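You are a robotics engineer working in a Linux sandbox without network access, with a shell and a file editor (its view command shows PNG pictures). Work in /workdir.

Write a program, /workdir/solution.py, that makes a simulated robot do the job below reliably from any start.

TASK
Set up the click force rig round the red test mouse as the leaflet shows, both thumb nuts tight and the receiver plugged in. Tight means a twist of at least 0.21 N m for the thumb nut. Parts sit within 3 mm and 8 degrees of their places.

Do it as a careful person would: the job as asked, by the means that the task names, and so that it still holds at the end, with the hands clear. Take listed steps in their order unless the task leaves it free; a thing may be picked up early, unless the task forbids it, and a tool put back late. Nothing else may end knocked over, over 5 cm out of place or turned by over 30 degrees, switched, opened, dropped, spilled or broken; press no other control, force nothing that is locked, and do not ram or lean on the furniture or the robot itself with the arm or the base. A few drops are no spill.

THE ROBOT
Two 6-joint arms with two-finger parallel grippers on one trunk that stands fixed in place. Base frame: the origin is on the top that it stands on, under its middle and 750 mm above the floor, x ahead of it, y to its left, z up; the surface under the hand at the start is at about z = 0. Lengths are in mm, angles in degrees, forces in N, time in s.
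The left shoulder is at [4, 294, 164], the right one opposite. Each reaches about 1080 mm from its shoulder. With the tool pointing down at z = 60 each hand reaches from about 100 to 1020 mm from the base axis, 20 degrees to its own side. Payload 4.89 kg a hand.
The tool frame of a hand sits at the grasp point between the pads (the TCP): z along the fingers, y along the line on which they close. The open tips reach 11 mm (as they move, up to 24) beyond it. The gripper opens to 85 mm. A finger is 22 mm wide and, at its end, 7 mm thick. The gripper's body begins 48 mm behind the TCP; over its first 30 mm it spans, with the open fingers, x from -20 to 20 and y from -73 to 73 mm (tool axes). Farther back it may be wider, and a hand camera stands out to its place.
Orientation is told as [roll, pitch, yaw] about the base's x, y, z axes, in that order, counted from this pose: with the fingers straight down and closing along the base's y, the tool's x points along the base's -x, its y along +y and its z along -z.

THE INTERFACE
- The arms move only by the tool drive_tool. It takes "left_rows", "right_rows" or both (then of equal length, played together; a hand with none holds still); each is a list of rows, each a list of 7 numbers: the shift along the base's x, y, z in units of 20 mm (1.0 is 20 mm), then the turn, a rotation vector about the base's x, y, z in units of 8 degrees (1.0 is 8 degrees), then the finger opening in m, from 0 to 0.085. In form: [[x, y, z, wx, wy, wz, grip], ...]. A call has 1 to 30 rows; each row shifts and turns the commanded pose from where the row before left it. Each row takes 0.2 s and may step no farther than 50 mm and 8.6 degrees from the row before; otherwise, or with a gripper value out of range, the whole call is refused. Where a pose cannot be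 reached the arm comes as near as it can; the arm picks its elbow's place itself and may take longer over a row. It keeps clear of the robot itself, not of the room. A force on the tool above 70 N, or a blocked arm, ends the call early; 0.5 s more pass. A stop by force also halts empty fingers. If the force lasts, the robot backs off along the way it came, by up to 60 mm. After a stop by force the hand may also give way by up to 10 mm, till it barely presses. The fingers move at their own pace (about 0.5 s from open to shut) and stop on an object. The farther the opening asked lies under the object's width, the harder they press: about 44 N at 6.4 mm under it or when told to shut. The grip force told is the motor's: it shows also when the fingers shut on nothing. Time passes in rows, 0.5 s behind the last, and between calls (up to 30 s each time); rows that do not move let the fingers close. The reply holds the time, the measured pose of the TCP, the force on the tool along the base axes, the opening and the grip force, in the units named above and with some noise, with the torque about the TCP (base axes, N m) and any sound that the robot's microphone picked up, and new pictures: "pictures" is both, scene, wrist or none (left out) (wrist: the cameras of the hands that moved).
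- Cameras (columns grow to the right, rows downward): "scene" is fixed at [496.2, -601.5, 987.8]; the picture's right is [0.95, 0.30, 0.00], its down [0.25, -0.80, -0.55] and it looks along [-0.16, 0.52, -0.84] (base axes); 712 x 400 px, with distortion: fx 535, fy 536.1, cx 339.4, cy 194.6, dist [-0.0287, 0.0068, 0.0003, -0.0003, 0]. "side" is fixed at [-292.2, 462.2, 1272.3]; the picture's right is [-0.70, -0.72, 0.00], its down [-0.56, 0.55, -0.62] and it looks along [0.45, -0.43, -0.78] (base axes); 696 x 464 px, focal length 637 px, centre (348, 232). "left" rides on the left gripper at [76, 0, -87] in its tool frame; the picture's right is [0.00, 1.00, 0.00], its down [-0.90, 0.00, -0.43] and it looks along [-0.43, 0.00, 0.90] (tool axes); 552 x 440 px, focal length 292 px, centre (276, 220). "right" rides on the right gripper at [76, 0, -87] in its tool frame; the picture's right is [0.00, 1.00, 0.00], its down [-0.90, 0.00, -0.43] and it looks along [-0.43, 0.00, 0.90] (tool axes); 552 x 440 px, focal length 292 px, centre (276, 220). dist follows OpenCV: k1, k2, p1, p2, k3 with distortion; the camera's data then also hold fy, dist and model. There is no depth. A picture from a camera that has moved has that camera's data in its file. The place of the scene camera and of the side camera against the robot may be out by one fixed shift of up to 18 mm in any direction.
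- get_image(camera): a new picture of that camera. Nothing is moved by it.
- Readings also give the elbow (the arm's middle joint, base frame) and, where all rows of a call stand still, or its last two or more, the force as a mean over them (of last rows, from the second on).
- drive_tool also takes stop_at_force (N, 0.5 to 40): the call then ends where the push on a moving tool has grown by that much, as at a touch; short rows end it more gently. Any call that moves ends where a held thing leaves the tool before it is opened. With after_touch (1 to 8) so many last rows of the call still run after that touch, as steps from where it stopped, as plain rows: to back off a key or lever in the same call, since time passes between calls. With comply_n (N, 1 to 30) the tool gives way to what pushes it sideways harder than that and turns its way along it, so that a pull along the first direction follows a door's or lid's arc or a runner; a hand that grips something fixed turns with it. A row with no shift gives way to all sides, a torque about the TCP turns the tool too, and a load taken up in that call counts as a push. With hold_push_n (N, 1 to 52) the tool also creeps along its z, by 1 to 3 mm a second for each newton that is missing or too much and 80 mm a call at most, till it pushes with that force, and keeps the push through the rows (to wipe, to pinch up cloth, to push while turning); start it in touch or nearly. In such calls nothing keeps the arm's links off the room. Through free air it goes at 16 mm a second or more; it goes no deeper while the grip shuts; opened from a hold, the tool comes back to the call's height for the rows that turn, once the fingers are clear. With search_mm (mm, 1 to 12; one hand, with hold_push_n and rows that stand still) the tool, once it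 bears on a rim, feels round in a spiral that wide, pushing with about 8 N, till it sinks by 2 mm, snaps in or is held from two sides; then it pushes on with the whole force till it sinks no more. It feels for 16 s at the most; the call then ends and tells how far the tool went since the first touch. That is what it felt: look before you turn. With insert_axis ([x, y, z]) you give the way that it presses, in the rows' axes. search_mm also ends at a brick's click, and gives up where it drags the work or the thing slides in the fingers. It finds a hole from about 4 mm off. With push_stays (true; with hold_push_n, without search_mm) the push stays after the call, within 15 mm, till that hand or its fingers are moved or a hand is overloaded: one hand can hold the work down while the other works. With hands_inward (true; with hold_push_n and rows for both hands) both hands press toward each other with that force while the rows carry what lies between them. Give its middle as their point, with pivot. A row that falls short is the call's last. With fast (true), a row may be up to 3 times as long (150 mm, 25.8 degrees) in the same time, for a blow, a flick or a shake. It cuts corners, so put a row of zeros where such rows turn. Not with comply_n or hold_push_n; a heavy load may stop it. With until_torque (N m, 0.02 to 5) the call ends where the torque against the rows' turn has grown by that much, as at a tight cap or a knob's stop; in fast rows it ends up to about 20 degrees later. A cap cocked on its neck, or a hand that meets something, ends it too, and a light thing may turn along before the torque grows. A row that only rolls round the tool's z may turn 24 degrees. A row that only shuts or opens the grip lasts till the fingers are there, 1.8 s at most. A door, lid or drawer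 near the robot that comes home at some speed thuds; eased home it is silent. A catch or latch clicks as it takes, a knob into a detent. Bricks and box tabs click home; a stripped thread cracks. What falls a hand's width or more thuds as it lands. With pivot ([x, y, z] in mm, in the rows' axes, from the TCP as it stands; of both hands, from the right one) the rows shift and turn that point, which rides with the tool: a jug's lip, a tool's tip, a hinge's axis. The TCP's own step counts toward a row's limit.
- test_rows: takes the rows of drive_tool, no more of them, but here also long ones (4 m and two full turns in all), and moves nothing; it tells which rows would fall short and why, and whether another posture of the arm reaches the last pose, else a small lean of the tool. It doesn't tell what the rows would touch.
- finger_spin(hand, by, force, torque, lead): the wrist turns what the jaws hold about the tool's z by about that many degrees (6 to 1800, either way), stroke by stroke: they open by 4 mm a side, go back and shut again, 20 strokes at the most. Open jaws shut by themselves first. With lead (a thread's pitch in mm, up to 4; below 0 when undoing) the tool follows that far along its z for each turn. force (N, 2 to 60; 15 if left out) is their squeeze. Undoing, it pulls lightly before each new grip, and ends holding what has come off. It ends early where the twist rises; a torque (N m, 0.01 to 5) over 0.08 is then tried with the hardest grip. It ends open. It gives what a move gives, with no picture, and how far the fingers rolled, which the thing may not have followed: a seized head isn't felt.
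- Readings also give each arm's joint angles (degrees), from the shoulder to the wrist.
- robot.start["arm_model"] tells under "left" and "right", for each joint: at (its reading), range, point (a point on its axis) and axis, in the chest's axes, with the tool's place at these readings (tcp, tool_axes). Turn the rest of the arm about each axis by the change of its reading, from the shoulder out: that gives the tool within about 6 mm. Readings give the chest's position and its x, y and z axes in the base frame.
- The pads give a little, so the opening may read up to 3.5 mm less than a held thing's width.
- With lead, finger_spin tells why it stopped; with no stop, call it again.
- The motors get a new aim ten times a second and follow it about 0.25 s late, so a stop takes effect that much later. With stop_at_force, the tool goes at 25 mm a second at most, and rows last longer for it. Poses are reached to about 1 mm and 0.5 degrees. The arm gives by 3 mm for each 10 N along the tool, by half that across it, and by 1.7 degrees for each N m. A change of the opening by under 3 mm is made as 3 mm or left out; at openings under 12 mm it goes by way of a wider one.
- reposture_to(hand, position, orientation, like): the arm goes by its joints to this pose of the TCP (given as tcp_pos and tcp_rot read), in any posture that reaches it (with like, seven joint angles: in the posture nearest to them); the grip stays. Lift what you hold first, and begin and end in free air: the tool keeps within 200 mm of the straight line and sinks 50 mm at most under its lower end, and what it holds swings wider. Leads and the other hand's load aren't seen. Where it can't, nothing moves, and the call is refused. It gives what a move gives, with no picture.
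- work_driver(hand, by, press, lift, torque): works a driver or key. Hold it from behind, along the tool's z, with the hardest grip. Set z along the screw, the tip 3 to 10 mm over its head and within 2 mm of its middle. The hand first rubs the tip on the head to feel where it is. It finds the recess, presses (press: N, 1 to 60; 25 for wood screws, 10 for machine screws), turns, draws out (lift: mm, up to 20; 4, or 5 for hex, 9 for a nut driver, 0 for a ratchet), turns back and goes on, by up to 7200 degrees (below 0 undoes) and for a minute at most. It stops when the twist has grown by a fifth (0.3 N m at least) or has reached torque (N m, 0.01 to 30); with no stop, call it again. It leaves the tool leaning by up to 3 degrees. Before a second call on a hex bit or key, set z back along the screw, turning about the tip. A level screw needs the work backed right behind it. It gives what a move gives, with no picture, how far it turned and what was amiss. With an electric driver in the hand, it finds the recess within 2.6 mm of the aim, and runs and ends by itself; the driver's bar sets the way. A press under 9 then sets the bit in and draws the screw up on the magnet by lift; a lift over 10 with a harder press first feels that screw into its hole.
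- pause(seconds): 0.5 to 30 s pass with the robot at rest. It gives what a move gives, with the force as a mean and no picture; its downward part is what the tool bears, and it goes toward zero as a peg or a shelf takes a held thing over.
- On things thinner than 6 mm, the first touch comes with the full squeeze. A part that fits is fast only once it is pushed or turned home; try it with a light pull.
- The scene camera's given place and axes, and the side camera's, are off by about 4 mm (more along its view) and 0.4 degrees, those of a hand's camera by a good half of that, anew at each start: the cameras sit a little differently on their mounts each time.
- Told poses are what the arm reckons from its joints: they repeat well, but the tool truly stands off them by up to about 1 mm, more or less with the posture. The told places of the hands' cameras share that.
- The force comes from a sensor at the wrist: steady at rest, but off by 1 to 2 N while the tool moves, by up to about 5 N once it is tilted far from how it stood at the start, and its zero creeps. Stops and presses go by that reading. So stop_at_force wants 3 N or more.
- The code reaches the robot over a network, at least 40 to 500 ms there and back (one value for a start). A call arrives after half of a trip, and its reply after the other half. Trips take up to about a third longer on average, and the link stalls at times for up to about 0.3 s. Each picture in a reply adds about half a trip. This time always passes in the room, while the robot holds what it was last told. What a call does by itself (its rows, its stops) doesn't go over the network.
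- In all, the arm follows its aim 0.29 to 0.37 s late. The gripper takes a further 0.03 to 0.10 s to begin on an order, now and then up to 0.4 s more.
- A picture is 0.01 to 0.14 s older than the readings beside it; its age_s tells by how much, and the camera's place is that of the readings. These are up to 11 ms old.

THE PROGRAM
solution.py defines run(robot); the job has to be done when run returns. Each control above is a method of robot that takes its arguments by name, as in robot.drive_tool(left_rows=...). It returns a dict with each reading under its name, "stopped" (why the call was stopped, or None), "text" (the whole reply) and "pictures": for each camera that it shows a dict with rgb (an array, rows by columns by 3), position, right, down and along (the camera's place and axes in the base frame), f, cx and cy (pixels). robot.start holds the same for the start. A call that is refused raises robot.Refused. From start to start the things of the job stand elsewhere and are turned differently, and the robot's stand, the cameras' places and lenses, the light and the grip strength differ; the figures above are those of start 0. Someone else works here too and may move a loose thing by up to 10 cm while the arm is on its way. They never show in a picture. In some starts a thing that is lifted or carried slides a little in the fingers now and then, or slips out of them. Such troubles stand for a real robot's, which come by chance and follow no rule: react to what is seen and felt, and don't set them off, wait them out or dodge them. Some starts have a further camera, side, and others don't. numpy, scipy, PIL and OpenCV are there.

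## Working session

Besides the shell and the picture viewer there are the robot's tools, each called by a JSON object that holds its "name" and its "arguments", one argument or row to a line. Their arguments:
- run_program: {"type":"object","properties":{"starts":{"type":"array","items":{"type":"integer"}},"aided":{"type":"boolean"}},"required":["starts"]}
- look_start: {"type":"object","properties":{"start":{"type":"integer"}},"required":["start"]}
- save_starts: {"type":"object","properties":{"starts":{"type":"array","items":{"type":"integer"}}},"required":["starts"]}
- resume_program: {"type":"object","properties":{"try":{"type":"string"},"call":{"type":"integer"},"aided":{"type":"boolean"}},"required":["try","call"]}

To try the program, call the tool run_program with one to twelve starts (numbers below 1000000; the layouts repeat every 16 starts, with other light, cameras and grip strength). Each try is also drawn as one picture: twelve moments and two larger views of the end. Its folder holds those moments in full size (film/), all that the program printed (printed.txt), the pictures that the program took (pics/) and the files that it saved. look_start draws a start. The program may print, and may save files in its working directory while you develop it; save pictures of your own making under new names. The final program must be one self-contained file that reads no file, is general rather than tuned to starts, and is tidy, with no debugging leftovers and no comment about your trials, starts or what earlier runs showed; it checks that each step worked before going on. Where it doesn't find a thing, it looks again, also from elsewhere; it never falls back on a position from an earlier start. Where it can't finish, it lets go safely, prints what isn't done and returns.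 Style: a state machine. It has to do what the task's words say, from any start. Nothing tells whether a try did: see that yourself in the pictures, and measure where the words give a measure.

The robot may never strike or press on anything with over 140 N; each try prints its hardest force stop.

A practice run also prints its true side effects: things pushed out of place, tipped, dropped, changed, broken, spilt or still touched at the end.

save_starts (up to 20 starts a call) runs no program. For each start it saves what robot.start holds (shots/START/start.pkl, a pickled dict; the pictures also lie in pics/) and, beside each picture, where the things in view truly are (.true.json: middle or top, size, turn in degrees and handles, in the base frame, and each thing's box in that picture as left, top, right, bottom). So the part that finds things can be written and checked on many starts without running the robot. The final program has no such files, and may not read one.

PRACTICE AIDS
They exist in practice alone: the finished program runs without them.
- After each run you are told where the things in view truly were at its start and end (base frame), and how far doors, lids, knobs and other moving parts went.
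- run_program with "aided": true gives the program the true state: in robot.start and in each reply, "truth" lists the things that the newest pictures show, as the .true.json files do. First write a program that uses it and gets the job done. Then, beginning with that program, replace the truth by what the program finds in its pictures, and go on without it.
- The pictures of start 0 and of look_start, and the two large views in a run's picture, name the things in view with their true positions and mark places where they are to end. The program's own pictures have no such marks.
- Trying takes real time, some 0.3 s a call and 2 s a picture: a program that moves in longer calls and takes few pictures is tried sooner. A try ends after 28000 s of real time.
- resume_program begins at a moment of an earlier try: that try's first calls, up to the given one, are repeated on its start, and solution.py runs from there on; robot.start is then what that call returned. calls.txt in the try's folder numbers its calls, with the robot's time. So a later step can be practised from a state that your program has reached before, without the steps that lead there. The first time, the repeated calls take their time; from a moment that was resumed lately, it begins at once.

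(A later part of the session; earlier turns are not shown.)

```bash
cd /workdir && cat src/60_planning*
```

```text
# ---------------------------------------------------------------------------- planning

NUT_TORQUE, THREAD_PITCH = 0.3, 1.25  # N m, with a margin over the 0.21 asked for; mm
GUIDE_PLAY = 1.1  # how far a plunger gets from its guide's axis with its bush against the wall of the bridge's hole
NEED_FASTENING = ("receiver", "nut", "plunger")
ON_SHOW = ("mouse", "receiver", "bridge", "nut", "weight")  # in the finished rig


@dataclass(eq=False)
class Step:
    """One part's place in the rig's frame, how far it slides down to get there, and the step whose part guides it."""
    name: str
    kind: str
    seat: np.ndarray
    depth: float
    guide: "Step" = None
    short: float = 0.0  # how far above its seat the hand's way down ends
    offset: tuple = (0, 0, 0)  # of a bush's hole from its seat, since the bridge has play on its posts
    footing: float = 0.7  # how far downhill a plunger's tip is to stand: the farther, the less its weight leans out
    part: Thing = None  # stands in the scene for what is on the seat
    touched: bool = False  # a part may have got onto the seat
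    fastened: bool = False
    done: bool = False
    failures: float = 0.0

    @property
    def delicate(self):
        return self.kind in ("plunger", "weight")

    @property
    def side(self):
        return np.sign(self.seat[1, 3])

    def reopen(self):
        self.done, self.failures, self.fastened = False, self.failures + 1.5 * self.done, self.fastened and not self.delicate

    def leaning(self, at_tip, at_bush):
        """A plunger's seat, moved so far downhill; being top-heavy, it slides off the button unless it leans that way."""
        downhill = apply(turn(Z, self.side * DOWNHILL), X)
        lean = turn(np.cross(Z, downhill), np.degrees((at_bush - at_tip) / (BUSH_TOP - BUTTON_TOP)))
        return shift(self.guide.offset + at_tip * downhill) @ self.seat @ lean

    @property
    def as_set_in(self):
        return self.leaning(-GUIDE_PLAY, GUIDE_PLAY + 0.3)

    @property
    def as_trued(self):
        return self.leaning(self.footing, GUIDE_PLAY + 0.15)

    @property
    def as_weighted(self):
        return self.leaning(self.footing, GUIDE_PLAY)


def leaflet_steps():
    steps = [Step(f"locating pin {n}", "pin", shift(*at, PLATE_TOP - 9), 9) for n, at in enumerate(PIN_HOLES, 1)]
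    steps += [Step("receiver", "receiver", shift(*SOCKET, SOCKET_TOP - 11), 11),
              Step("mouse", "mouse", shift(-2.7, 0, PLATE_TOP), 19)]
    steps += [Step(f"spacer {n}", "spacer", shift(*at, PLATE_TOP), POST_TOP - PLATE_TOP) for n, at in enumerate(POSTS, 1)]
    bridge = Step("bridge", "bridge", upright((25, 0, 54), 90), POST_TOP - 54)
    steps.append(bridge)
    steps += [Step(f"thumb nut {n}", "nut", shift(*at, 66), POST_TOP - 66, short=8.6) for n, at in enumerate(POSTS, 1)]
    guides = [bridge, bridge]
    for kind, z, depth, short in (("bush", 55, 11, 0), ("plunger", BUTTON_TOP, 35, 1.5), ("weight", 84, 25, 1.1)):
        guides = [Step(f"{kind} {n + 1}", kind, shift(*GUIDES[n], z), depth, guides[n], short) for n in range(2)]
        steps += guides
    return steps


def same_poses(kind, pose):
    """The poses that a part in this pose cannot be told from, as far as they have its y axis about level."""
    part, middle = PARTS[kind], shift(SHAPES[kind].centre)
    poses = [pose]
    if part.reversible:
        poses = [option for option in (pose, pose @ middle @ turn(Y, 180) @ inverse(middle)) if option[2, 2] > -0.3]
    if part.symmetry or abs(pose[2, 2]) > 0.999:
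        return [option @ turn(Z, spin) for option in poses for spin in np.arange(0, 360, part.symmetry or 15)]
    return [option @ turn(Z, heading(option[2]) + spin) for option in poses for spin in (0, 180)]


def by_attitude(kind, poses, costs):
    """The poses and all that look the same, with their costs, in groups that have the same side of the part up."""
    groups = {}
    for pose, cost in zip(poses, costs):
        for option in same_poses(kind, pose):
            groups.setdefault(tuple(option[2, :3].round(2)), []).append((option, cost))
    return [tuple(np.array(column) for column in zip(*group)) for group in groups.values()]


def attitude_in_hand(hold, up, lean):
    """How a part is turned in the tool frame if it is taken with this lean while this side of it is up."""
    across = unit(np.cross(up, hold.closing))
    attitude = np.eye(4)
    attitude[:3, :3] = across, hold.closing, np.cross(across, hold.closing)
    return turn(Y, -lean) @ attitude


def grip_for(kind, hold, attitude, floors, off_middle):
    """The part's pose in the tool frame that keeps the pads above the floors, and how much of the hold they then cover."""
    tip, face = tip_reach(hold.width), apply(attitude, hold.face)
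    corners = rectangle(11, hold.width / 2 + 7, tip)
    offsets = np.mgrid[-16:16.1:0.5, 0:1, 5:35:0.5].reshape(3, -1).T
    offsets = offsets[offsets[:, 0] * off_middle >= off_middle ** 2] - face.mean(axis=0)
    for up, height in floors + hold.floors:
        in_hand = apply(attitude, up)
        offsets = offsets[(corners @ in_hand).min() - offsets @ in_hand - (SHAPES[kind].points @ up).min() >= height]
    if not len(offsets):
        return None, 0.0
    x, _, z = np.moveaxis(face + offsets[:, None], -1, 0)
    held = np.clip(np.minimum(11 - np.abs(x), tip - z), 0, 1).mean(axis=1)
    best = (held - 0.002 * np.abs(x.mean(axis=1)) + 0.001 * z.mean(axis=1)).argmax()
    return shift(offsets[best]) @ attitude, held[best]


@dataclass
class Stance:
    """A pose of the tool at a part, the opening of its fingers there, and how awkward that is."""
    pose: np.ndarray
    opening: float
    cost: float


@dataclass
class Plan:
    """How to take a part and where to put it: on its seat, or on the bench to be taken anew."""
    hand: Hand
    thing: Thing
    hold: Hold
    grip: np.ndarray
    pick: Stance
    put: Stance
    seats: bool
    cost: float
    tries: int = 0


class Planner:
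    """Chooses the hand, the grip and the tool's poses for one loose part."""
    LEANS = (0, 15, -15, 30, -30, 36, -35, 41, -40, 45, 50)
    HOVER, CLEARANCE = 58.0, 1.6
    CRAMPED = 4.0  # the cost of a stance that has hardly room for the fingers

    def __init__(self, scene, hands, thing):
        self.scene, self.hands, self.thing = scene, hands, thing
        self.part, self.space = PARTS[thing.kind], Space(scene, leave_out=thing)

    def arm_costs(self, hand, poses, width):
        room = np.minimum(*(self.space.arm_room(hand, backed_off(poses, lift), width, hand.other.parked_balls)
                            for lift in (0, self.HOVER)))
        room = np.minimum(room[0], room[1:].max(axis=0))
        for pose in hand.shunned:
            room[np.abs((poses - pose) / (0.3, 0.3, 0.3, 25)).max(axis=(1, 2)) < 1] = -1
        roll = hand.linkage.solve(poses, width)[0][:, 5]
        change = np.minimum(np.abs(poses - hand.aim)[:, :3, :3].max(axis=(1, 2)), 0.3)
        return np.where(room > 0, 2 * np.exp(-np.abs(room) / 12), np.inf) + (roll / 200) ** 2 + change

    def stances(self, poses, width, margins, hands, extra=0.0):
        """For each hand, a stance for each of these poses; the fingers open by the first margin that has room."""
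        arm_costs = {hand: self.arm_costs(hand, poses, width) + extra for hand in hands}
        costs, openings = np.full(len(poses), np.inf), np.zeros(len(poses))
        for margin in margins:
            tight, opening = 0.5 * (margins[0] - margin), min(width + 2 * margin, WIDE_OPEN)
            open_to_question = np.isfinite(np.min(list(arm_costs.values()), axis=0)) & (costs > tight + 0.5)
            if open_to_question.any():
                room = self.space.finger_room(poses[open_to_question], width, opening)
                trial = np.full(len(poses), np.inf)
                trial[open_to_question] = np.where(room > 0.7, 12 / (1 + np.abs(room)) - 12 / 11, np.inf) + tight
                openings[trial < costs], costs = opening, np.minimum(costs, trial)
        return {hand: [Stance(*values) for values in zip(poses, openings, costs + arm_costs[hand])] for hand in hands}

    def best_stances(self, *arguments):
        best = {hand: min(stances, key=lambda stance: stance.cost) for hand, stances in self.stances(*arguments).items()}
        return {hand: stance for hand, stance in best.items() if np.isfinite(stance.cost)}

    def plan_for(self, goals, costs, clearance, seats):
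        """The best way to bring the part into one of the goal poses with one grip, or None."""
        kind, options, best = self.thing.kind, [], None
        for hold, (starts, _), ends, lean in itertools.product(
                self.part.holds, by_attitude(kind, [self.thing.pose], [0.0]),
                by_attitude(kind, goals, costs), self.LEANS):
            cants = [abs(poses[0, 2, :3] @ hold.closing) for poses in (starts, ends[0])]
            if cants[0] < 0.68 and cants[1] < 0.4 and not (seats and hold.penalty):
                attitude = attitude_in_hand(hold, starts[0, 2, :3], lean)
                put_lean = heading(apply(attitude, ends[0][0, 2, :3])[::-2] * (-1, 1))
                if abs(put_lean) < 1 if seats and kind == "nut" else -46 < put_lean < 56:
                    cost = 0.07 * max(abs(lean), abs(put_lean)) + 0.03 * max(-lean, 0) + 3 * cants[0] + hold.penalty
                    options += [(cost + abs(off_middle) / 5, hold, attitude, off_middle, starts, ends)
                                for off_middle in ((0,) if seats else (0, 7, -7, 13, -13))]
        for cost, hold, attitude, off_middle, starts, (ends, end_costs) in sorted(options, key=lambda option: option[0]):
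            lower = None
            for height in (self.CLEARANCE, 8, PLATE_TOP + 2, RACK_TOP + 2):
                floors = (starts[0, 2, :3], height), (ends[0, 2, :3], clearance)
                grip, held = grip_for(kind, hold, attitude, floors, off_middle)
                if held < (0.22 if np.ptp(hold.band) else 0.6) or (best and best.cost < cost + 5 * (1 - held) + 1):
                    break
                if np.array_equal(grip, lower):
                    continue
                lower = grip
                picks = self.best_stances(starts @ inverse(grip), hold.width, (7, 4.5, 2.5), self.hands)
                puts = picks and self.best_stances(raised(ends @ inverse(grip), max(1 - clearance, 0)), hold.width,
                                                   (5, 3.5), list(picks), end_costs)
                for hand, put in puts.items():
                    total = cost + 5 * (1 - held) + picks[hand].cost + put.cost + distance(hand.aim, picks[hand].pose) / 800
                    if best is None or total < best.cost:
                        best = Plan(hand, self.thing, hold, grip, picks[hand], put, seats, total)
        return best

    def free_spots(self):
        """A few places on the bench, far from all things and from each other, with a cost for each."""
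        plate, feet = self.scene.fittings["plate"], [hand.linkage.foot + circle(150) for hand in self.hands]
        spots = apply(plate.pose, np.mgrid[-220:180:20, -380:400:20, 0:1].reshape(3, -1).T)
        spots = spots[spots[:, 0] > 110]
        room = cKDTree(np.vstack([self.space.skin, *feet])[:, :2]).query(spots[:, :2])[0] - self.thing.shape.radius
        merit = np.minimum(room, 70) - 0.08 * np.linalg.norm(spots - plate.centre, axis=1)
        chosen = []
        for index in np.argsort(-merit):
            if room[index] > 12 and len(chosen) < 8 and all(np.linalg.norm(spots[index] - spot) > 70 for spot, _ in chosen):
                chosen.append((spots[index], (merit.max() - merit[index]) / 25))
        return chosen

    def set_down_plan(self, attitude):
        """The best way to set the part down in this attitude where it is easy to take again, if lying from its top end."""
        lying = attitude[2, 2] < 0.99
        places = list(itertools.product(self.free_spots(), range(0, 360, 30) if lying or self.part.symmetry else [0]))
        again = np.array([upright(spot, yaw) @ (tool_pose((25, 0, 28), 0, 45) if lying else tool_pose((0, 0, 28)))
                          for (spot, _), yaw in places])
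        costs = np.min([[stance.cost for stance in stances]
                        for stances in self.stances(again, 20.0, (7,), self.hands).values()], axis=0)
        costs += [cost for (_, cost), _ in places]
        goals = np.array([resting_pose(self.thing.kind, attitude, yaw, spot) for (spot, _), yaw in places])
        clearance = -3.0 if self.thing.pose[2, 2] < -0.7 < attitude[2, 2] else self.CLEARANCE
        return self.plan_for(goals[np.isfinite(costs)], costs[np.isfinite(costs)] - costs.min(), clearance, False)

    def drag_plan(self, plan, seat):
        """The plan, changed to the shortest free slide over the bench after which the part can be lifted; or None."""
        thing, there = self.thing, copy.copy(self)
        obstacles = np.vstack([self.space.skin] + [circle(FOOT_RADIUS, 6, hand.linkage.foot, 90) for hand in self.hands])
        for far, way, spin in itertools.product(range(40, 200, 20), circle(1, count=16), (0, 20, -20, 40, -40)):
            moves = np.array([upright(thing.centre + share * far * way, share * spin) @ shift(-thing.centre)
                              for share in np.linspace(0, 1, 12)])
            there.thing, tools = Thing(thing.kind, moves[-1] @ thing.pose), moves @ plan.pick.pose
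            if distance(there.thing.pose, seat) + thing.shape.radius > Scene.WORK_RADIUS:
                continue
            room = least_distance(obstacles, moves @ thing.pose, thing.shape.boxes, 12)
            if room.min() > min(room[0], 8) - 0.5 and room[-1] > 11:
                stances = self.stances(tools, plan.hold.width, (5,), [plan.hand])[plan.hand]
                if all(np.isfinite(stance.cost) for stance in stances) and there.plan_to_seat(seat):
                    return replace(plan, put=stances[-1])
        return None

    def makeshift_picks(self, random):
        """Stances, each with its hand and the part's width, in which the pads would close round the part's middle."""
        skin, options = apply(self.thing.pose, self.thing.shape.skin), {}
        for yaw, lean, cant, off_middle, deep in random.uniform((0, -1, -1, -8, 1), (360, 1, 1, 8, 8), (800, 5)):
            tool = tool_pose(self.thing.centre, yaw, 50 * lean * abs(lean)) @ turn(X, 40 * cant * abs(cant)) @ shift(off_middle * X)
            x, y, z = apply(inverse(tool), skin).T
            between = y[(np.abs(x) < 13) & (z < deep + 2)]
            width = min(np.ceil(np.ptp(between)), WIDE_OPEN)
            tool = tool @ shift(0, (between.min() + between.max()) / 2, deep - tip_reach(width))
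            if width < WIDE_OPEN - 10 and lowest(tool[None], hand_boxes(width + 9))[0] > self.CLEARANCE:
                options.setdefault(width, []).append((tool, 8 * (1 + tool[2, 2]) + 0.15 * (abs(off_middle) + width) - 0.3 * deep))
        for width, group in options.items():
            tools, costs = map(np.array, zip(*group))
            for hand, pick in self.best_stances(tools, width, (4.5, 2), self.hands, costs).items():
                yield pick, hand, width

    def makeshift_plan(self):
        """A way to move the part to a freer place, gripped from whatever side there is room on; or None."""
        random, picks = np.random.default_rng(self.thing.failures), []
        for _ in range(10):
            picks += self.makeshift_picks(random) if len(picks) < 8 else []
        for pick, hand, width in sorted(picks, key=lambda option: option[0].cost):
            grip = inverse(pick.pose) @ self.thing.pose
            put = self.bench_stance(hand, self.thing.pose, grip, width)
            if put:
                return Plan(hand, self.thing, Hold(width, (0, 0), slack=width), grip, pick, put, False, pick.cost + put.cost)
        return None

    def bench_stance(self, hand, attitude, grip, width):
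        """The best stance, or None, for setting the part down in this attitude with this grip."""
        places = list(itertools.product(self.free_spots(), range(0, 360, 30)))
        goals = np.array([resting_pose(self.thing.kind, attitude, yaw, spot) for (spot, _), yaw in places])
        costs = np.array([cost for (_, cost), _ in places])
        return self.best_stances(goals @ inverse(grip), width, (5, 3.5), [hand], costs).get(hand)

    def plan_to_seat(self, seat):
        return self.plan_for([seat], [0.0], self.part.sunk + self.CLEARANCE, True)

    def plan(self, seat):
        """Straight to the seat if that can be done, else to the bench: nearer to upright, or just to a freer place."""
        straight, detour, resting = self.plan_to_seat(seat), None, self.thing.at_rest
        propped = not np.allclose(resting[2, :3], self.thing.pose[2, :3], atol=1e-3)
        if straight and straight.pick.cost < self.CRAMPED and not propped:
            return straight
        righted = turn(Y, 90 if resting[2, 2] < -0.7 else self.part.tilts[0])
        for attitude in (righted,) if np.isclose(righted[2, 2], resting[2, 2]) else (righted, resting):
            detour = detour or self.set_down_plan(attitude)
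        if detour and not detour.hold.bears:
            detour = self.drag_plan(detour, seat)
        if detour and (propped or not straight or detour.pick.cost < self.CRAMPED):
            return detour
        return straight or self.makeshift_plan()

    def replan(self, plan, seat):
        """The plan for the grip as it is now: to the seat if one is given and has room, else to the bench; or None."""
        hand, grip, put = plan.hand, plan.hand.grip, None
        on_axis = grip[2, 2] < -0.998 and np.linalg.norm(grip[:2, 3]) < 2.5
        if seat is not None and (on_axis or self.thing.kind != "nut"):
            tools = np.array(same_poses(self.thing.kind, seat)) @ inverse(grip)
            put = self.best_stances(tools, plan.hold.width, (5, 3.5), [hand]).get(hand)
        seats, restful = put is not None, plan.pick if plan.seats and 0 not in self.part.tilts else plan.put
        put = put or self.bench_stance(hand, restful.pose @ plan.grip, grip, plan.hold.width)
        if put is None:
            plan = replace(plan, hold=replace(plan.hold, slack=plan.hold.width))
            put = self.bench_stance(hand, tool_pose((0, 0, 0)) @ grip, grip, plan.hold.width)
        return put and replace(plan, grip=grip, put=put, seats=seats, tries=plan.tries * seats,
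                               pick=replace(plan.pick, pose=plan.pick.pose @ plan.grip @ inverse(grip)))
```

```bash
cd /workdir && sed -n 1,290p src/70_job*
```

```text
# ---------------------------------------------------------------------------- the job

def tool_for(hand, goal):
    """The tool pose, turned as little as may be, that brings the hand's load to the goal."""
    held, part = hand.aim @ hand.grip, PARTS[hand.load.kind]
    tilt = np.cross(held[:3, 2], goal[:3, 2])
    held = turn(unit(tilt), np.degrees(np.arctan2(np.linalg.norm(tilt), held[:3, 2] @ goal[:3, 2]))) @ held
    if part.symmetry:
        held = held @ turn(Z, wrapped(rotation_between(held, goal) @ goal[:3, 2], part.symmetry))
    held[:3, 3] = goal[:3, 3]
    return held @ inverse(hand.grip)


class Job:
    """A state machine: each state is a method that returns the next state, or None at the end."""
    PATIENCE = 14  # setbacks at one step before the job is given up

    def __init__(self, robot):
        self.robot, self.scene, self.steps = robot, Scene(), leaflet_steps()
        self.arms = Arms(robot, self.scene)
        self.step, self.plan, self.hand = self.steps[0], None, self.arms.hands[0]
        self.rig = None  # the rig's pose in the latest close views
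        self.mouth = self.goal = None  # the poses at which the part in hand enters its place, and ends in it
        self.stray = None  # a part that was found not quite in its place
        self.last_seen = None
        self.surveyed = self.trued = False

    def run(self):
        state = self.survey
        while state:
            note(self, state.__name__)  # DEV
            try:
                following = state()
            except (Trouble, self.robot.Refused) as trouble:
                print(f"{self.step.name}: {trouble}")
                note(self, 'TROUBLE', trouble)  # DEV
                self.step.failures += 1
                following = {self.give_up: self.finish, self.finish: None}.get(state, self.recover)
            exhausted = self.step.failures >= self.PATIENCE and state not in (self.give_up, self.finish)
            state = self.give_up if exhausted else following
        undone = [step.name for step in self.steps if not step.done]
        print("Not done: " + ", ".join(undone) if undone else "The rig is set up.")

    @property
    def seat(self):
        return self.scene.fittings["plate"].pose @ self.step.seat

    def planner(self, thing):
        return Planner(self.scene, self.arms.hands, thing)

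    def steps_of(self, kind):
        return [step for step in self.steps if step.kind == kind]

    def reopen_plungers(self):
        """Both stand on the loose mouse, so that neither can be touched without upsetting the other."""
        self.trued = False
        for step in self.steps_of("plunger"):
            step.reopen()

    def occupy_seat(self):
        self.vacate_seat()
        self.step.part = Thing(self.step.kind, self.seat)
        self.scene.build(self.step.part)

    def vacate_seat(self):
        if self.step.part:
            self.scene.built.remove(self.step.part)
        self.step.part = None

    # ------------------------------------------------------------------------ finding the parts

    def survey(self):
        """Finds the plate and the leaflet, calibrates the hands' cameras on the plate, and lists the loose parts."""
        hands, fittings = self.arms.hands, self.scene.fittings
        for hand in hands:
            hand.move(raised(hand.aim, max(340 - hand.aim[2, 3], 0)))
        self.arms.rest_both()
        views = {hand: self.arms.look_round(hand, self.step.failures) for hand in hands}
        both = sum(views.values(), [])
        plate, leaflet = find_by_holes("plate", PIN_HOLES, PLATE_TOP, both), find_leaflet(both)
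        if not (plate and leaflet):
            raise Trouble(f"the {'leaflet' if plate else 'base plate'} is not in sight")
        fittings.update(plate=plate, leaflet=leaflet)
        for hand in hands[::-1]:
            views[hand] += self.arms.calibrate(hand)
            views[hand] += self.arms.look_from(hand, [tool_pose(apply(leaflet.pose, (50, 280 * hand.outward, 240)), 0, 10)])
            for view in views[hand]:
                view.place(hand.camera.mount_error)
                view.mask_robot()
        both = sum(views.values(), [])
        fittings["leaflet"] = find_leaflet(both) or leaflet
        self.scene.update(both)
        self.surveyed, self.last_seen = True, plate.centre
        note(self, ' '.join(f'{t.kind[:4]}{t.score:.2f}' for t in sorted(self.scene.things, key=lambda t: t.kind)))  # DEV
        return self.choose

    def choose(self):
        """Takes up the leaflet's next open step, and picks a part and a plan for it."""
        open_steps = [step for step in self.steps if not step.done]
        if not open_steps:
            return self.inspect
        in_the_way = [step for step in self.steps_of("weight") if step.touched and not self.trued]
        self.step = (in_the_way + open_steps)[0]
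        if self.step.touched:
            return self.verify
        if self.step.kind == "weight" and not self.trued:
            return self.true_up
        for thing in sorted(self.scene.loose_of(self.step.kind),
                            key=lambda thing: thing.failures / 4 - thing.score - (self.scene.ground(thing.centre) == PLATE_TOP) / 3):
            self.plan, self.last_seen = self.planner(thing).plan(self.seat), thing.centre
            if self.plan:
                return self.approach
            thing.failures += 1
        if any(hand.shunned for hand in self.arms.hands):
            for hand in self.arms.hands:
                hand.shunned = []
            return self.choose
        return self.search

    def search(self):
        """Looks for a part: where one was last seen, then from high over the bench, then closely all over it."""
        kind, attempt, seen = self.step.kind, self.step.failures, []
        known = self.scene.loose_of(kind)

        def fresh():
            return [thing for thing in self.scene.loose_of(kind) if all(distance(thing.pose, old.pose) > 8 for old in known)]

        def looks():
            yield sum((self.arms.look_at(self.last_seen, 160, 40 * attempt + turned) for turned in (-90, 90)), [])
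            for hand in (self.hand, self.hand.other):
                yield self.arms.look_round(hand, attempt)
            for spot in sorted(np.mgrid[40:640:140, -560:561:160, 0:1].reshape(3, -1).T,
                               key=lambda spot: np.linalg.norm(spot - self.last_seen)):
                if np.linalg.norm(spot - self.seat[:3, 3]) < Scene.WORK_RADIUS:
                    yield self.arms.look_at(spot, 150, 40 * attempt)

        self.step.failures += 0.5
        for views in filter(None, looks()):
            self.scene.update(views)
            if not any(thing.score > Scene.EXACT for thing in fresh()):
                self.scene.discover_propped(kind, views, sorted(seen, key=lambda view: distance(view.pose, views[0].pose))[:3])
            if fresh():
                return self.choose
            seen += views
        self.step.failures += 4
        self.step.touched = True
        return self.choose

    # ------------------------------------------------------------------------ taking and carrying

    def approach(self):
        """Brings the hand over the part, and makes sure from there that the plan still fits."""
        views = []
        for _ in range(3):
            plan = self.plan
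            note(self, ' plan', plan.hand.side, plan.thing.centre, plan.pick.pose[:3, 3], plan.grip[:3, 3], plan.seats, plan.cost, plan.pick.opening)  # DEV
            self.come_over()
            views.append(self.hand.look())
            self.scene.update(views)
            thing = self.scene.nearest(plan.thing, 15)
            in_doubt = thing and thing.score < Scene.EXACT and len(views) == 1
            if in_doubt:
                views += self.arms.look_across(self.hand, thing.centre)
                self.scene.update(views)
                self.scene.discover_propped(thing.kind, views, [])
                thing = self.scene.nearest(thing, 15)
            if thing is None:
                raise Trouble("the part is no longer where it was seen")
            again = self.planner(thing).plan(self.seat)
            if again is None:
                raise Trouble("there is no room to take the part")
            note(self, ' seen', thing.centre - plan.thing.centre, thing.score, thing.tilt)  # DEV
            self.plan = again
            turned = np.linalg.norm(rotation_between(plan.pick.pose, again.pick.pose))
            if again.hand is plan.hand and turned < 20 and not in_doubt:
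                return self.grasp
        self.come_over()
        return self.grasp

    def come_over(self):
        plan = self.plan
        self.hand, self.last_seen = plan.hand, plan.thing.centre
        self.hand.opening = plan.pick.opening
        poses = backed_off(plan.pick.pose, Planner.HOVER), plan.pick.pose
        if not (self.arms.reach(self.hand, *poses, plan.put.pose) or self.arms.reach(self.hand, *poses)):
            self.hand.shunned.append(plan.pick.pose)
            raise Trouble("no clear way leads to the part")

    def take_hold(self):
        plan, hand = self.plan, self.hand
        thing, hand.opening = plan.thing, plan.pick.opening
        if thing.failures:
            hand.shunned.append(plan.pick.pose)
        thing.failures += 1
        hand.settle(backed_off(plan.pick.pose, Planner.HOVER - 12))
        if hand.feel(plan.pick.pose, 8, step=4):
            raise Trouble("the fingers met something on their way down")
        hand.set_fingers(plan.hold.width - plan.hold.slack - 9)
        note(self, ' shut', hand.gap, plan.hold.width, hand.pose[:3, 3] - plan.pick.pose[:3, 3], hand.force, hand.reply[hand.side + '_finger_force'])  # DEV
        if not plan.hold.fills(hand.gap):
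            raise Trouble("the fingers did not close on the part")
        view = hand.look()
        thing.pose = view.tool @ plan.grip
        thing.pose[2, 3] = (plan.pick.pose @ plan.grip)[2, 3]
        free = sliding(unit(np.cross(view.tool[:3, 1], Z))) + (turning(thing, Z) if thing.shape.radius > 30 else [])
        found = fit(thing, [view], free, 2, self.scene.things)
        hand.load, hand.grip = thing, inverse(view.tool) @ (found if found.edges > 25 else thing).pose
        self.scene.take(thing)
        note(self, ' grip', hand.grip[:3, 3] - plan.grip[:3, 3], found.score, found.edges)  # DEV

    def grasp(self):
        self.take_hold()
        if not self.plan.hold.bears:
            return self.drag
        if self.hand.feel(backed_off(self.hand.aim, Planner.HOVER), 25, 6):
            raise Trouble("the part does not come up")
        return self.carry

    def drag(self):
        """Slides the part over the bench, as far toward its freer place as it goes without force."""
        self.hand.feel(raised(self.plan.put.pose, 1), 8, 4)
        self.goal = self.hand.load.pose
        self.goal = upright(self.goal[:3, 3] * (1, 1, 0), heading(self.goal[:3, 0]))
        return self.release

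    def carry(self):
        plan, hand = self.plan, self.hand
        self.goal = plan.put.pose @ plan.grip
        height = max(self.step.depth + 18, 56 - self.goal[2, 3]) if plan.seats else Planner.HOVER
        if not self.arms.reach(hand, raised(plan.put.pose, height), plan.put.pose):
            hand.shunned.append(plan.put.pose)
            raise Trouble("no clear way leads to the part's place")
        return self.align

    def align(self):
        """Looks from just over the part's place at how the part lies in the hand, and where exactly it has to go."""
        hand, step = self.hand, self.step
        views = self.arms.look_twice(hand)
        if not self.plan.hold.fills(hand.gap):
            raise Trouble("the part is no longer in the hand")
        before, hand.grip = hand.grip, hand.grip if self.plan.hold.slack else grip_in(hand, views)
        if np.abs(apply(hand.grip - before, hand.load.shape.points)).max() > 3:
            raise Trouble("the part has slid in the fingers")
        for view in views:
            view.clear[view.silhouette([Thing(hand.load.kind, view.tool @ hand.grip)], margin=3)] = 0
        if not self.plan.seats:
            self.scene.update(views)
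            return self.set_down
        rig = self.rig = rig_in(self.scene, views)
        self.goal = rig @ step.seat
        self.mouth = raised(self.goal, step.depth)
        if step.guide:
            ideal = rig @ step.guide.seat
            guide = part_on(ideal, step.guide, self.scene, views)
            if guide is None or (step.guide.delicate and guide.tilt > 8):
                self.plan.tries += 1
                if self.plan.tries >= 2:
                    step.guide.reopen()
                    self.reopen_plungers()
                raise Trouble(f"the {step.guide.name} does not show in its place")
            others = [thing for thing in self.scene.things if thing is not step.guide.part]
            found = fit(guide, views, sliding(X, Y, Z), 0, others, within=(self.mouth[:3, 3], 32))
            self.mouth[:3, 3] = apply(found.pose @ inverse(ideal), self.mouth[:3, 3])
            note(self, ' guide', self.mouth[:3, 3] - raised(self.goal, step.depth)[:3, 3], found.pose[:3, 3] - ideal[:3, 3], found.score, found.edges)  # DEV
            self.goal = raised(self.mouth, -step.depth)
            if step.kind == "plunger":
                self.goal = rig @ step.as_set_in
            elif step.kind == "weight":
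                self.goal = raised(rig @ step.guide.as_weighted, (found.pose - ideal)[2, 3]) @ inverse(step.guide.seat) @ step.seat
            else:
                found = fit(Thing(guide.kind, ideal), views, level_freedoms(guide), 1.2, others)
                step.offset = apply(inverse(rig) @ found.pose @ inverse(step.guide.seat) - np.eye(4), step.seat[:3, 3])
                note(self, ' offset', step.offset)  # DEV
        return self.enter

    # ------------------------------------------------------------------------ putting in place

    def set_down(self):
        hand = self.hand
        home = tool_for(hand, self.goal)
        hand.settle(raised(home, 45))
        if hand.feel(raised(home, 8), 6, 4):
            hand.shunned.append(self.plan.put.pose)
            raise Trouble("something is in the way on the bench")
        hand.feel(raised(home, -3), 3.5, 0.7)
        note(self, ' down', hand.pose[:3, 3] - home[:3, 3], hand.force)  # DEV
        return self.release

    def enter(self):
        """Starts the part into its hole or onto its post; a plunger is too easily pushed over to feel round on."""
```

```bash
cd /workdir && sed -n 290,540p src/70_job*
```

```text
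        """Starts the part into its hole or onto its post; a plunger is too easily pushed over to feel round on."""
        hand, step = self.hand, self.step
        mouth, step.touched = tool_for(hand, self.mouth), True
        self.plan.tries += 1
        entered, ahead = min(4.0, (step.depth - step.short) / 2), unit(np.cross(mouth[:3, 1], Z))
        for offset in (0, 1.2, -1.2, 2.4, -2.4) if step.delicate else (0,):
            entry = shift(offset * ahead) @ mouth
            hand.move(raised(entry, 14))
            hand.settle(raised(entry, 4))
            caught = hand.feel(hand.snapped(raised(entry, -6)), 3 if step.delicate else 5, 0.6 if step.delicate else 1.0)
            note(self, ' in', caught, hand.pose[:3, 3] - mouth[:3, 3], hand.force)  # DEV
            if not caught or hand.pose[2, 3] < mouth[2, 3] - entered:
                return self.lower
        if not step.delicate:
            hand.press(6)
            note(self, ' search', hand.pose[:3, 3] - mouth[:3, 3], hand.force, said(hand))  # DEV
            if hand.pose[2, 3] < mouth[2, 3] - entered:
                self.goal = shift((hand.pose - mouth)[:3, 3] * (1, 1, 0)) @ self.goal
                return self.lower
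        raise Trouble("the part does not go in")

    def lower(self):
        hand, step = self.hand, self.step
        home = tool_for(hand, raised(self.goal, step.short))
        caught = hand.pose[2, 3] > home[2, 3] + 6 and hand.feel(hand.snapped(raised(home, 3)), 5, 2.5)
        if not caught and hand.pose[2, 3] > home[2, 3] + 0.5:
            hand.feel(hand.snapped(raised(home, 0 if step.delicate else -3)), 3.5, 0.7)
        note(self, ' down', caught, hand.pose[:3, 3] - home[:3, 3], hand.force)  # DEV
        if hand.pose[2, 3] > home[2, 3] + 1.8 and not (step.delicate or step.kind == "receiver"):
            hand.press(6)
            note(self, ' press', hand.pose[:3, 3] - home[:3, 3], hand.force, said(hand))  # DEV
        return {"receiver": self.plug_in, "bridge": self.set_back, "nut": self.tighten}.get(step.kind, self.release)

    def plug_in(self):
        """Pushes the receiver home; it is fast if it snaps in, or else if it withstands a light pull."""
        hand = self.hand
        hand.press(28)
        note(self, ' plug', hand.pose[:3, 3] - tool_for(hand, self.goal)[:3, 3], hand.force, said(hand))  # DEV
        if "snap" not in hand.heard:
            if not hand.feel(raised(hand.aim, 5), 3, 0.3):
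                raise Trouble("the receiver does not catch in its socket")
            hand.press(28)
        self.step.fastened = True
        return self.release

    def set_back(self):
        """Draws the bridge back against its posts, which makes up for the weights' forward lean."""
        self.hand.feel(shift(-2.5 * self.rig[:3, 0]) @ self.hand.aim, 4, 0.5)
        return self.release

    def tighten(self):
        hand = self.hand
        hand.load = None
        for _ in range(5):
            stopped = hand.spin(by=1440, force=20, torque=NUT_TORQUE, lead=THREAD_PITCH)
            note(self, ' spin', hand.pose[:3, 3], hand.gap, said(hand))  # DEV
            if stopped:
                break
        if "rose to the torque" not in stopped:
            raise Trouble("the nut did not come tight")
        self.step.fastened = True
        return self.release

    def release(self):
        hand, plan = self.hand, self.plan
        hand.load = None
        hand.set_fingers(max(plan.put.opening, hand.opening))
        hand.move(backed_off(hand.aim, Planner.HOVER), step=12)
        if plan.seats:
            self.occupy_seat()
            self.step.fastened |= self.step.kind == "plunger"
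            return self.verify
        moved = Thing(plan.thing.kind, self.goal)
        if not plan.hold.slack:
            self.scene.loose.append(moved)
        self.scene.update([hand.look()])
        self.last_seen, self.step.failures = moved.centre, self.step.failures + 0.5
        return self.choose

    def true_up(self):
        """Stands the plungers up in their loose guides, by pinching each across the button's slope and then along it."""
        hand, width = self.hand, PARTS["plunger"].holds[0].width
        height, hand.opening = COLLAR_TOP + 4 + tip_reach(width), width + 16
        for step in self.steps_of("plunger"):
            pinches = [step.as_trued @ tool_pose(height * Z, step.side * (DOWNHILL + yaw)) for yaw in range(0, 360, 90)]
            pinches = np.array([pose @ shift(3 * step.side * np.sign(pose[1, 0]) * X) for pose in pinches])
            costs = self.planner(step.part).arm_costs(hand, self.rig @ pinches, width)
            for index in min(itertools.product((0, 2), (1, 3)), key=lambda pair: costs[list(pair)].sum()):
                if not self.arms.reach(hand, raised(self.rig @ pinches[index], 40)):
                    self.hand = hand.other
                    raise Trouble("no clear way leads to the plunger")
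                pose = rig_in(self.scene, [hand.look()]) @ pinches[index]
                hand.settle(raised(pose, 26))
                if hand.feel(hand.snapped(pose), 4, 3):
                    self.reopen_plungers()
                    raise Trouble("the fingers met something on their way down")
                hand.trim(pose, height * Z)
                hand.pinch(width - 4)
                note(self, ' pinch', hand.gap, apply(inverse(pose) @ hand.pose, (0, 0, height)), hand.force)  # DEV
                hand.pinch(width + 16)
                hand.move(raised(hand.aim, 40), step=10)
        self.trued = True
        return self.choose

    # ------------------------------------------------------------------------ checking

    def verify(self):
        """Looks at the step's seat: the part is in place, or it needs another touch, or it is not there."""
        step, spot = self.step, apply(self.seat, SHAPES[self.step.kind].centre)
        seen, sightings, hand, needed = [], [], self.hand, 2 if step.kind == "weight" else 1
        may_stay = self.trued if step.kind == "weight" else step.fastened or step.kind not in NEED_FASTENING
        for turned in (-80, 80, 0) if step.kind == "weight" else (0, 70, -70):
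            if turned or np.linalg.norm(hand.aim[:3, 3] - spot - Planner.HOVER * Z) > 50:
                hand = self.arms.hover(spot, tool_pose((10, 0, 85)), turned + 40 * np.sin(step.failures)) or hand
            views = self.arms.look_twice(hand)
            seen, self.rig = seen + views, rig_in(self.scene, views)
            self.goal = self.rig @ step.seat
            part = part_on(self.goal, step, self.scene, views)
            if part:
                sightings.append(inverse(self.rig) @ part.pose)
                part.pose = self.rig @ mean_pose(sightings[-needed:])
                self.occupy_seat()
                step.done = len(sightings) >= needed and sits(part, self.goal) and may_stay
                if step.done:
                    return self.choose
            if len(sightings) > 1:
                break
        if sightings:
            self.stray = Thing(step.kind, self.rig @ mean_pose(sightings[-needed:]))
            step.failures += 1
            if is_threaded(self.stray, self.goal, 2.5 if step.delicate else 1.0):
                return self.take_off if step.kind == "weight" else self.adjust
        step.touched = step.done = False
        self.vacate_seat()
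        self.scene.update(views)
        self.scene.discover_propped(step.kind, views, seen[:-2])
        return self.choose

    def adjust(self):
        """Takes hold again of a part that is on its seat, but not home, not straight or not fast."""
        step, part = self.step, self.stray
        if step.kind != "plunger":
            part.pose = shift(part.centre - apply(self.goal, part.shape.centre)) @ self.goal
        self.vacate_seat()
        self.scene.forget_at(part)
        plan = self.planner(part).plan_to_seat(self.goal)
        if plan is None:
            raise Trouble("there is no room to set the part right")
        self.plan, hand = plan, plan.hand
        self.scene.loose.append(part)
        self.come_over()
        self.take_hold()
        if step.delicate:
            self.goal = self.rig @ step.as_set_in
            hand.feel(shift(6 * part.pose[:3, 2]) @ hand.aim, 5, 0.7)
        hand.feel(raised(tool_for(hand, self.goal), max((part.pose - self.goal)[2, 3], 5 * step.delicate)), 5, 0.7)
        return self.lower

    def take_off(self):
        """Takes a weight that leans too far off again, so that its plunger can be stood up anew."""
        step, weight, hold = self.step, self.stray, PARTS["weight"].holds[0]
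        if self.trued:
            leans_out = step.side * apply(inverse(self.goal), weight.centre)[1] > 0
            step.guide.footing = np.clip(step.guide.footing + (0.15 if leans_out else -0.15), 0.4, 1.0)
            note(self, ' footing', step.guide.footing)  # DEV
        tools = np.array([weight.pose @ tool_pose((0, 2 * step.side, 5 + tip_reach(hold.width)), yaw) for yaw in (90, -90)])
        costs = {(hand, index): cost for hand in self.arms.hands
                 for index, cost in enumerate(self.planner(weight).arm_costs(hand, tools, hold.width))}
        hand, index = min(costs, key=costs.get)
        grip, pick = inverse(tools[index]) @ weight.pose, Stance(tools[index], hold.width + 14, 0)
        self.plan = Plan(hand, weight, hold, grip, pick, replace(pick, pose=self.seat @ inverse(grip)), True, 0)
        self.come_over()
        pose = rig_in(self.scene, [hand.look()]) @ inverse(self.rig) @ pick.pose
        hand.settle(pose @ shift(-26 * Z))
        if hand.feel(pose, 4, 3):
            raise Trouble("the fingers met something on their way down")
        hand.pinch(hold.width - 9)
        note(self, ' pinch', hand.side, hand.gap, hand.force)  # DEV
        if hand.feel(pose @ shift(-32 * Z), 5, 1.5) or not hold.fills(hand.gap):
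            raise Trouble("the weight does not come off")
        hand.load, hand.grip, step.touched = weight, grip, False
        self.vacate_seat()
        self.reopen_plungers()
        hand.move(raised(hand.aim, 25))
        self.plan = self.planner(weight).replan(self.plan, None) or self.plan
        return self.give_up if self.plan.seats else self.carry

    def inspect(self):
        """Looks over the finished rig from both sides, and takes up again any step whose part is out of place."""
        plate, sitting = self.scene.fittings["plate"], set()
        for turned in (-90, 0, 90):
            hand = self.arms.hover(plate.centre, tool_pose((10, 0, 125)), turned)
            views = self.arms.look_twice(hand or self.hand)
            rig = rig_in(self.scene, views)
            for step in set(self.steps) - sitting:
                part = step.kind in ON_SHOW and part_on(rig @ step.seat, step, self.scene, views)
                if step.kind not in ON_SHOW or (part and sits(part, rig @ step.seat)):
                    sitting.add(step)
            if len(sitting) == len(self.steps):
                return self.finish
        for step in set(self.steps) - sitting:
            step.reopen()
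        return self.choose

    # ------------------------------------------------------------------------ setbacks and the end

    def recover(self):
        """Backs straight up; a part still in the hand gets a new plan, by way of the bench after two vain tries."""
        hand, plan, step = self.hand, self.plan, self.step
        reply = self.robot.pause(seconds=1.5)
        for each in self.arms.hands:
            each.read(reply)
        if not self.surveyed:
            return self.survey
        if hand.load and plan.hold.fills(hand.gap):
            clear = self.seat[2, 3] + step.depth + 18 if distance(hand.load.pose, self.seat) < 100 else 0
            lift = max(clear, 56) - lowest(hand.load.pose[None], hand.load.shape.boxes)[0]
            if not hand.feel(raised(hand.aim, max(lift, 1)), 15, 4):
                again = self.planner(hand.load).replan(plan, self.seat if plan.seats and plan.tries < 2 else None)
                self.plan = again or plan
                return self.carry if again else self.give_up
        if hand.load:
            self.last_seen, hand.load = hand.pose[:3, 3], None
            step.touched |= np.linalg.norm((hand.pose - self.seat)[:2, 3]) < 60
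        if plan:
            hand.set_fingers(max(plan.hold.width + 7, hand.gap + 4, hand.opening))
        for each in self.arms.hands:
            if Space(self.scene).travel_room(each, [each.aim])[2:4].min() < -2:
                each.feel(raised(each.aim, Planner.HOVER), 15, 5)
        self.scene.update([hand.look()])
        return self.choose

    def give_up(self):
        """Lowers what the hand still holds till it bears on something, and lets go."""
        hand = self.hand
        if hand.load:
            plan = self.planner(hand.load).replan(self.plan, None)
            if plan:
                self.arms.reach(hand, raised(plan.put.pose, Planner.HOVER))
            hand.feel(raised(hand.aim, -hand.aim[2, 3]), 4, 2)
            hand.load = None
            hand.set_fingers(hand.gap + 10)
        if hand.aim[2, 3] < 150:
            hand.feel(raised(hand.aim, Planner.HOVER), 15, 5)
        return self.finish

    def finish(self):
        self.arms.rest_both()
```

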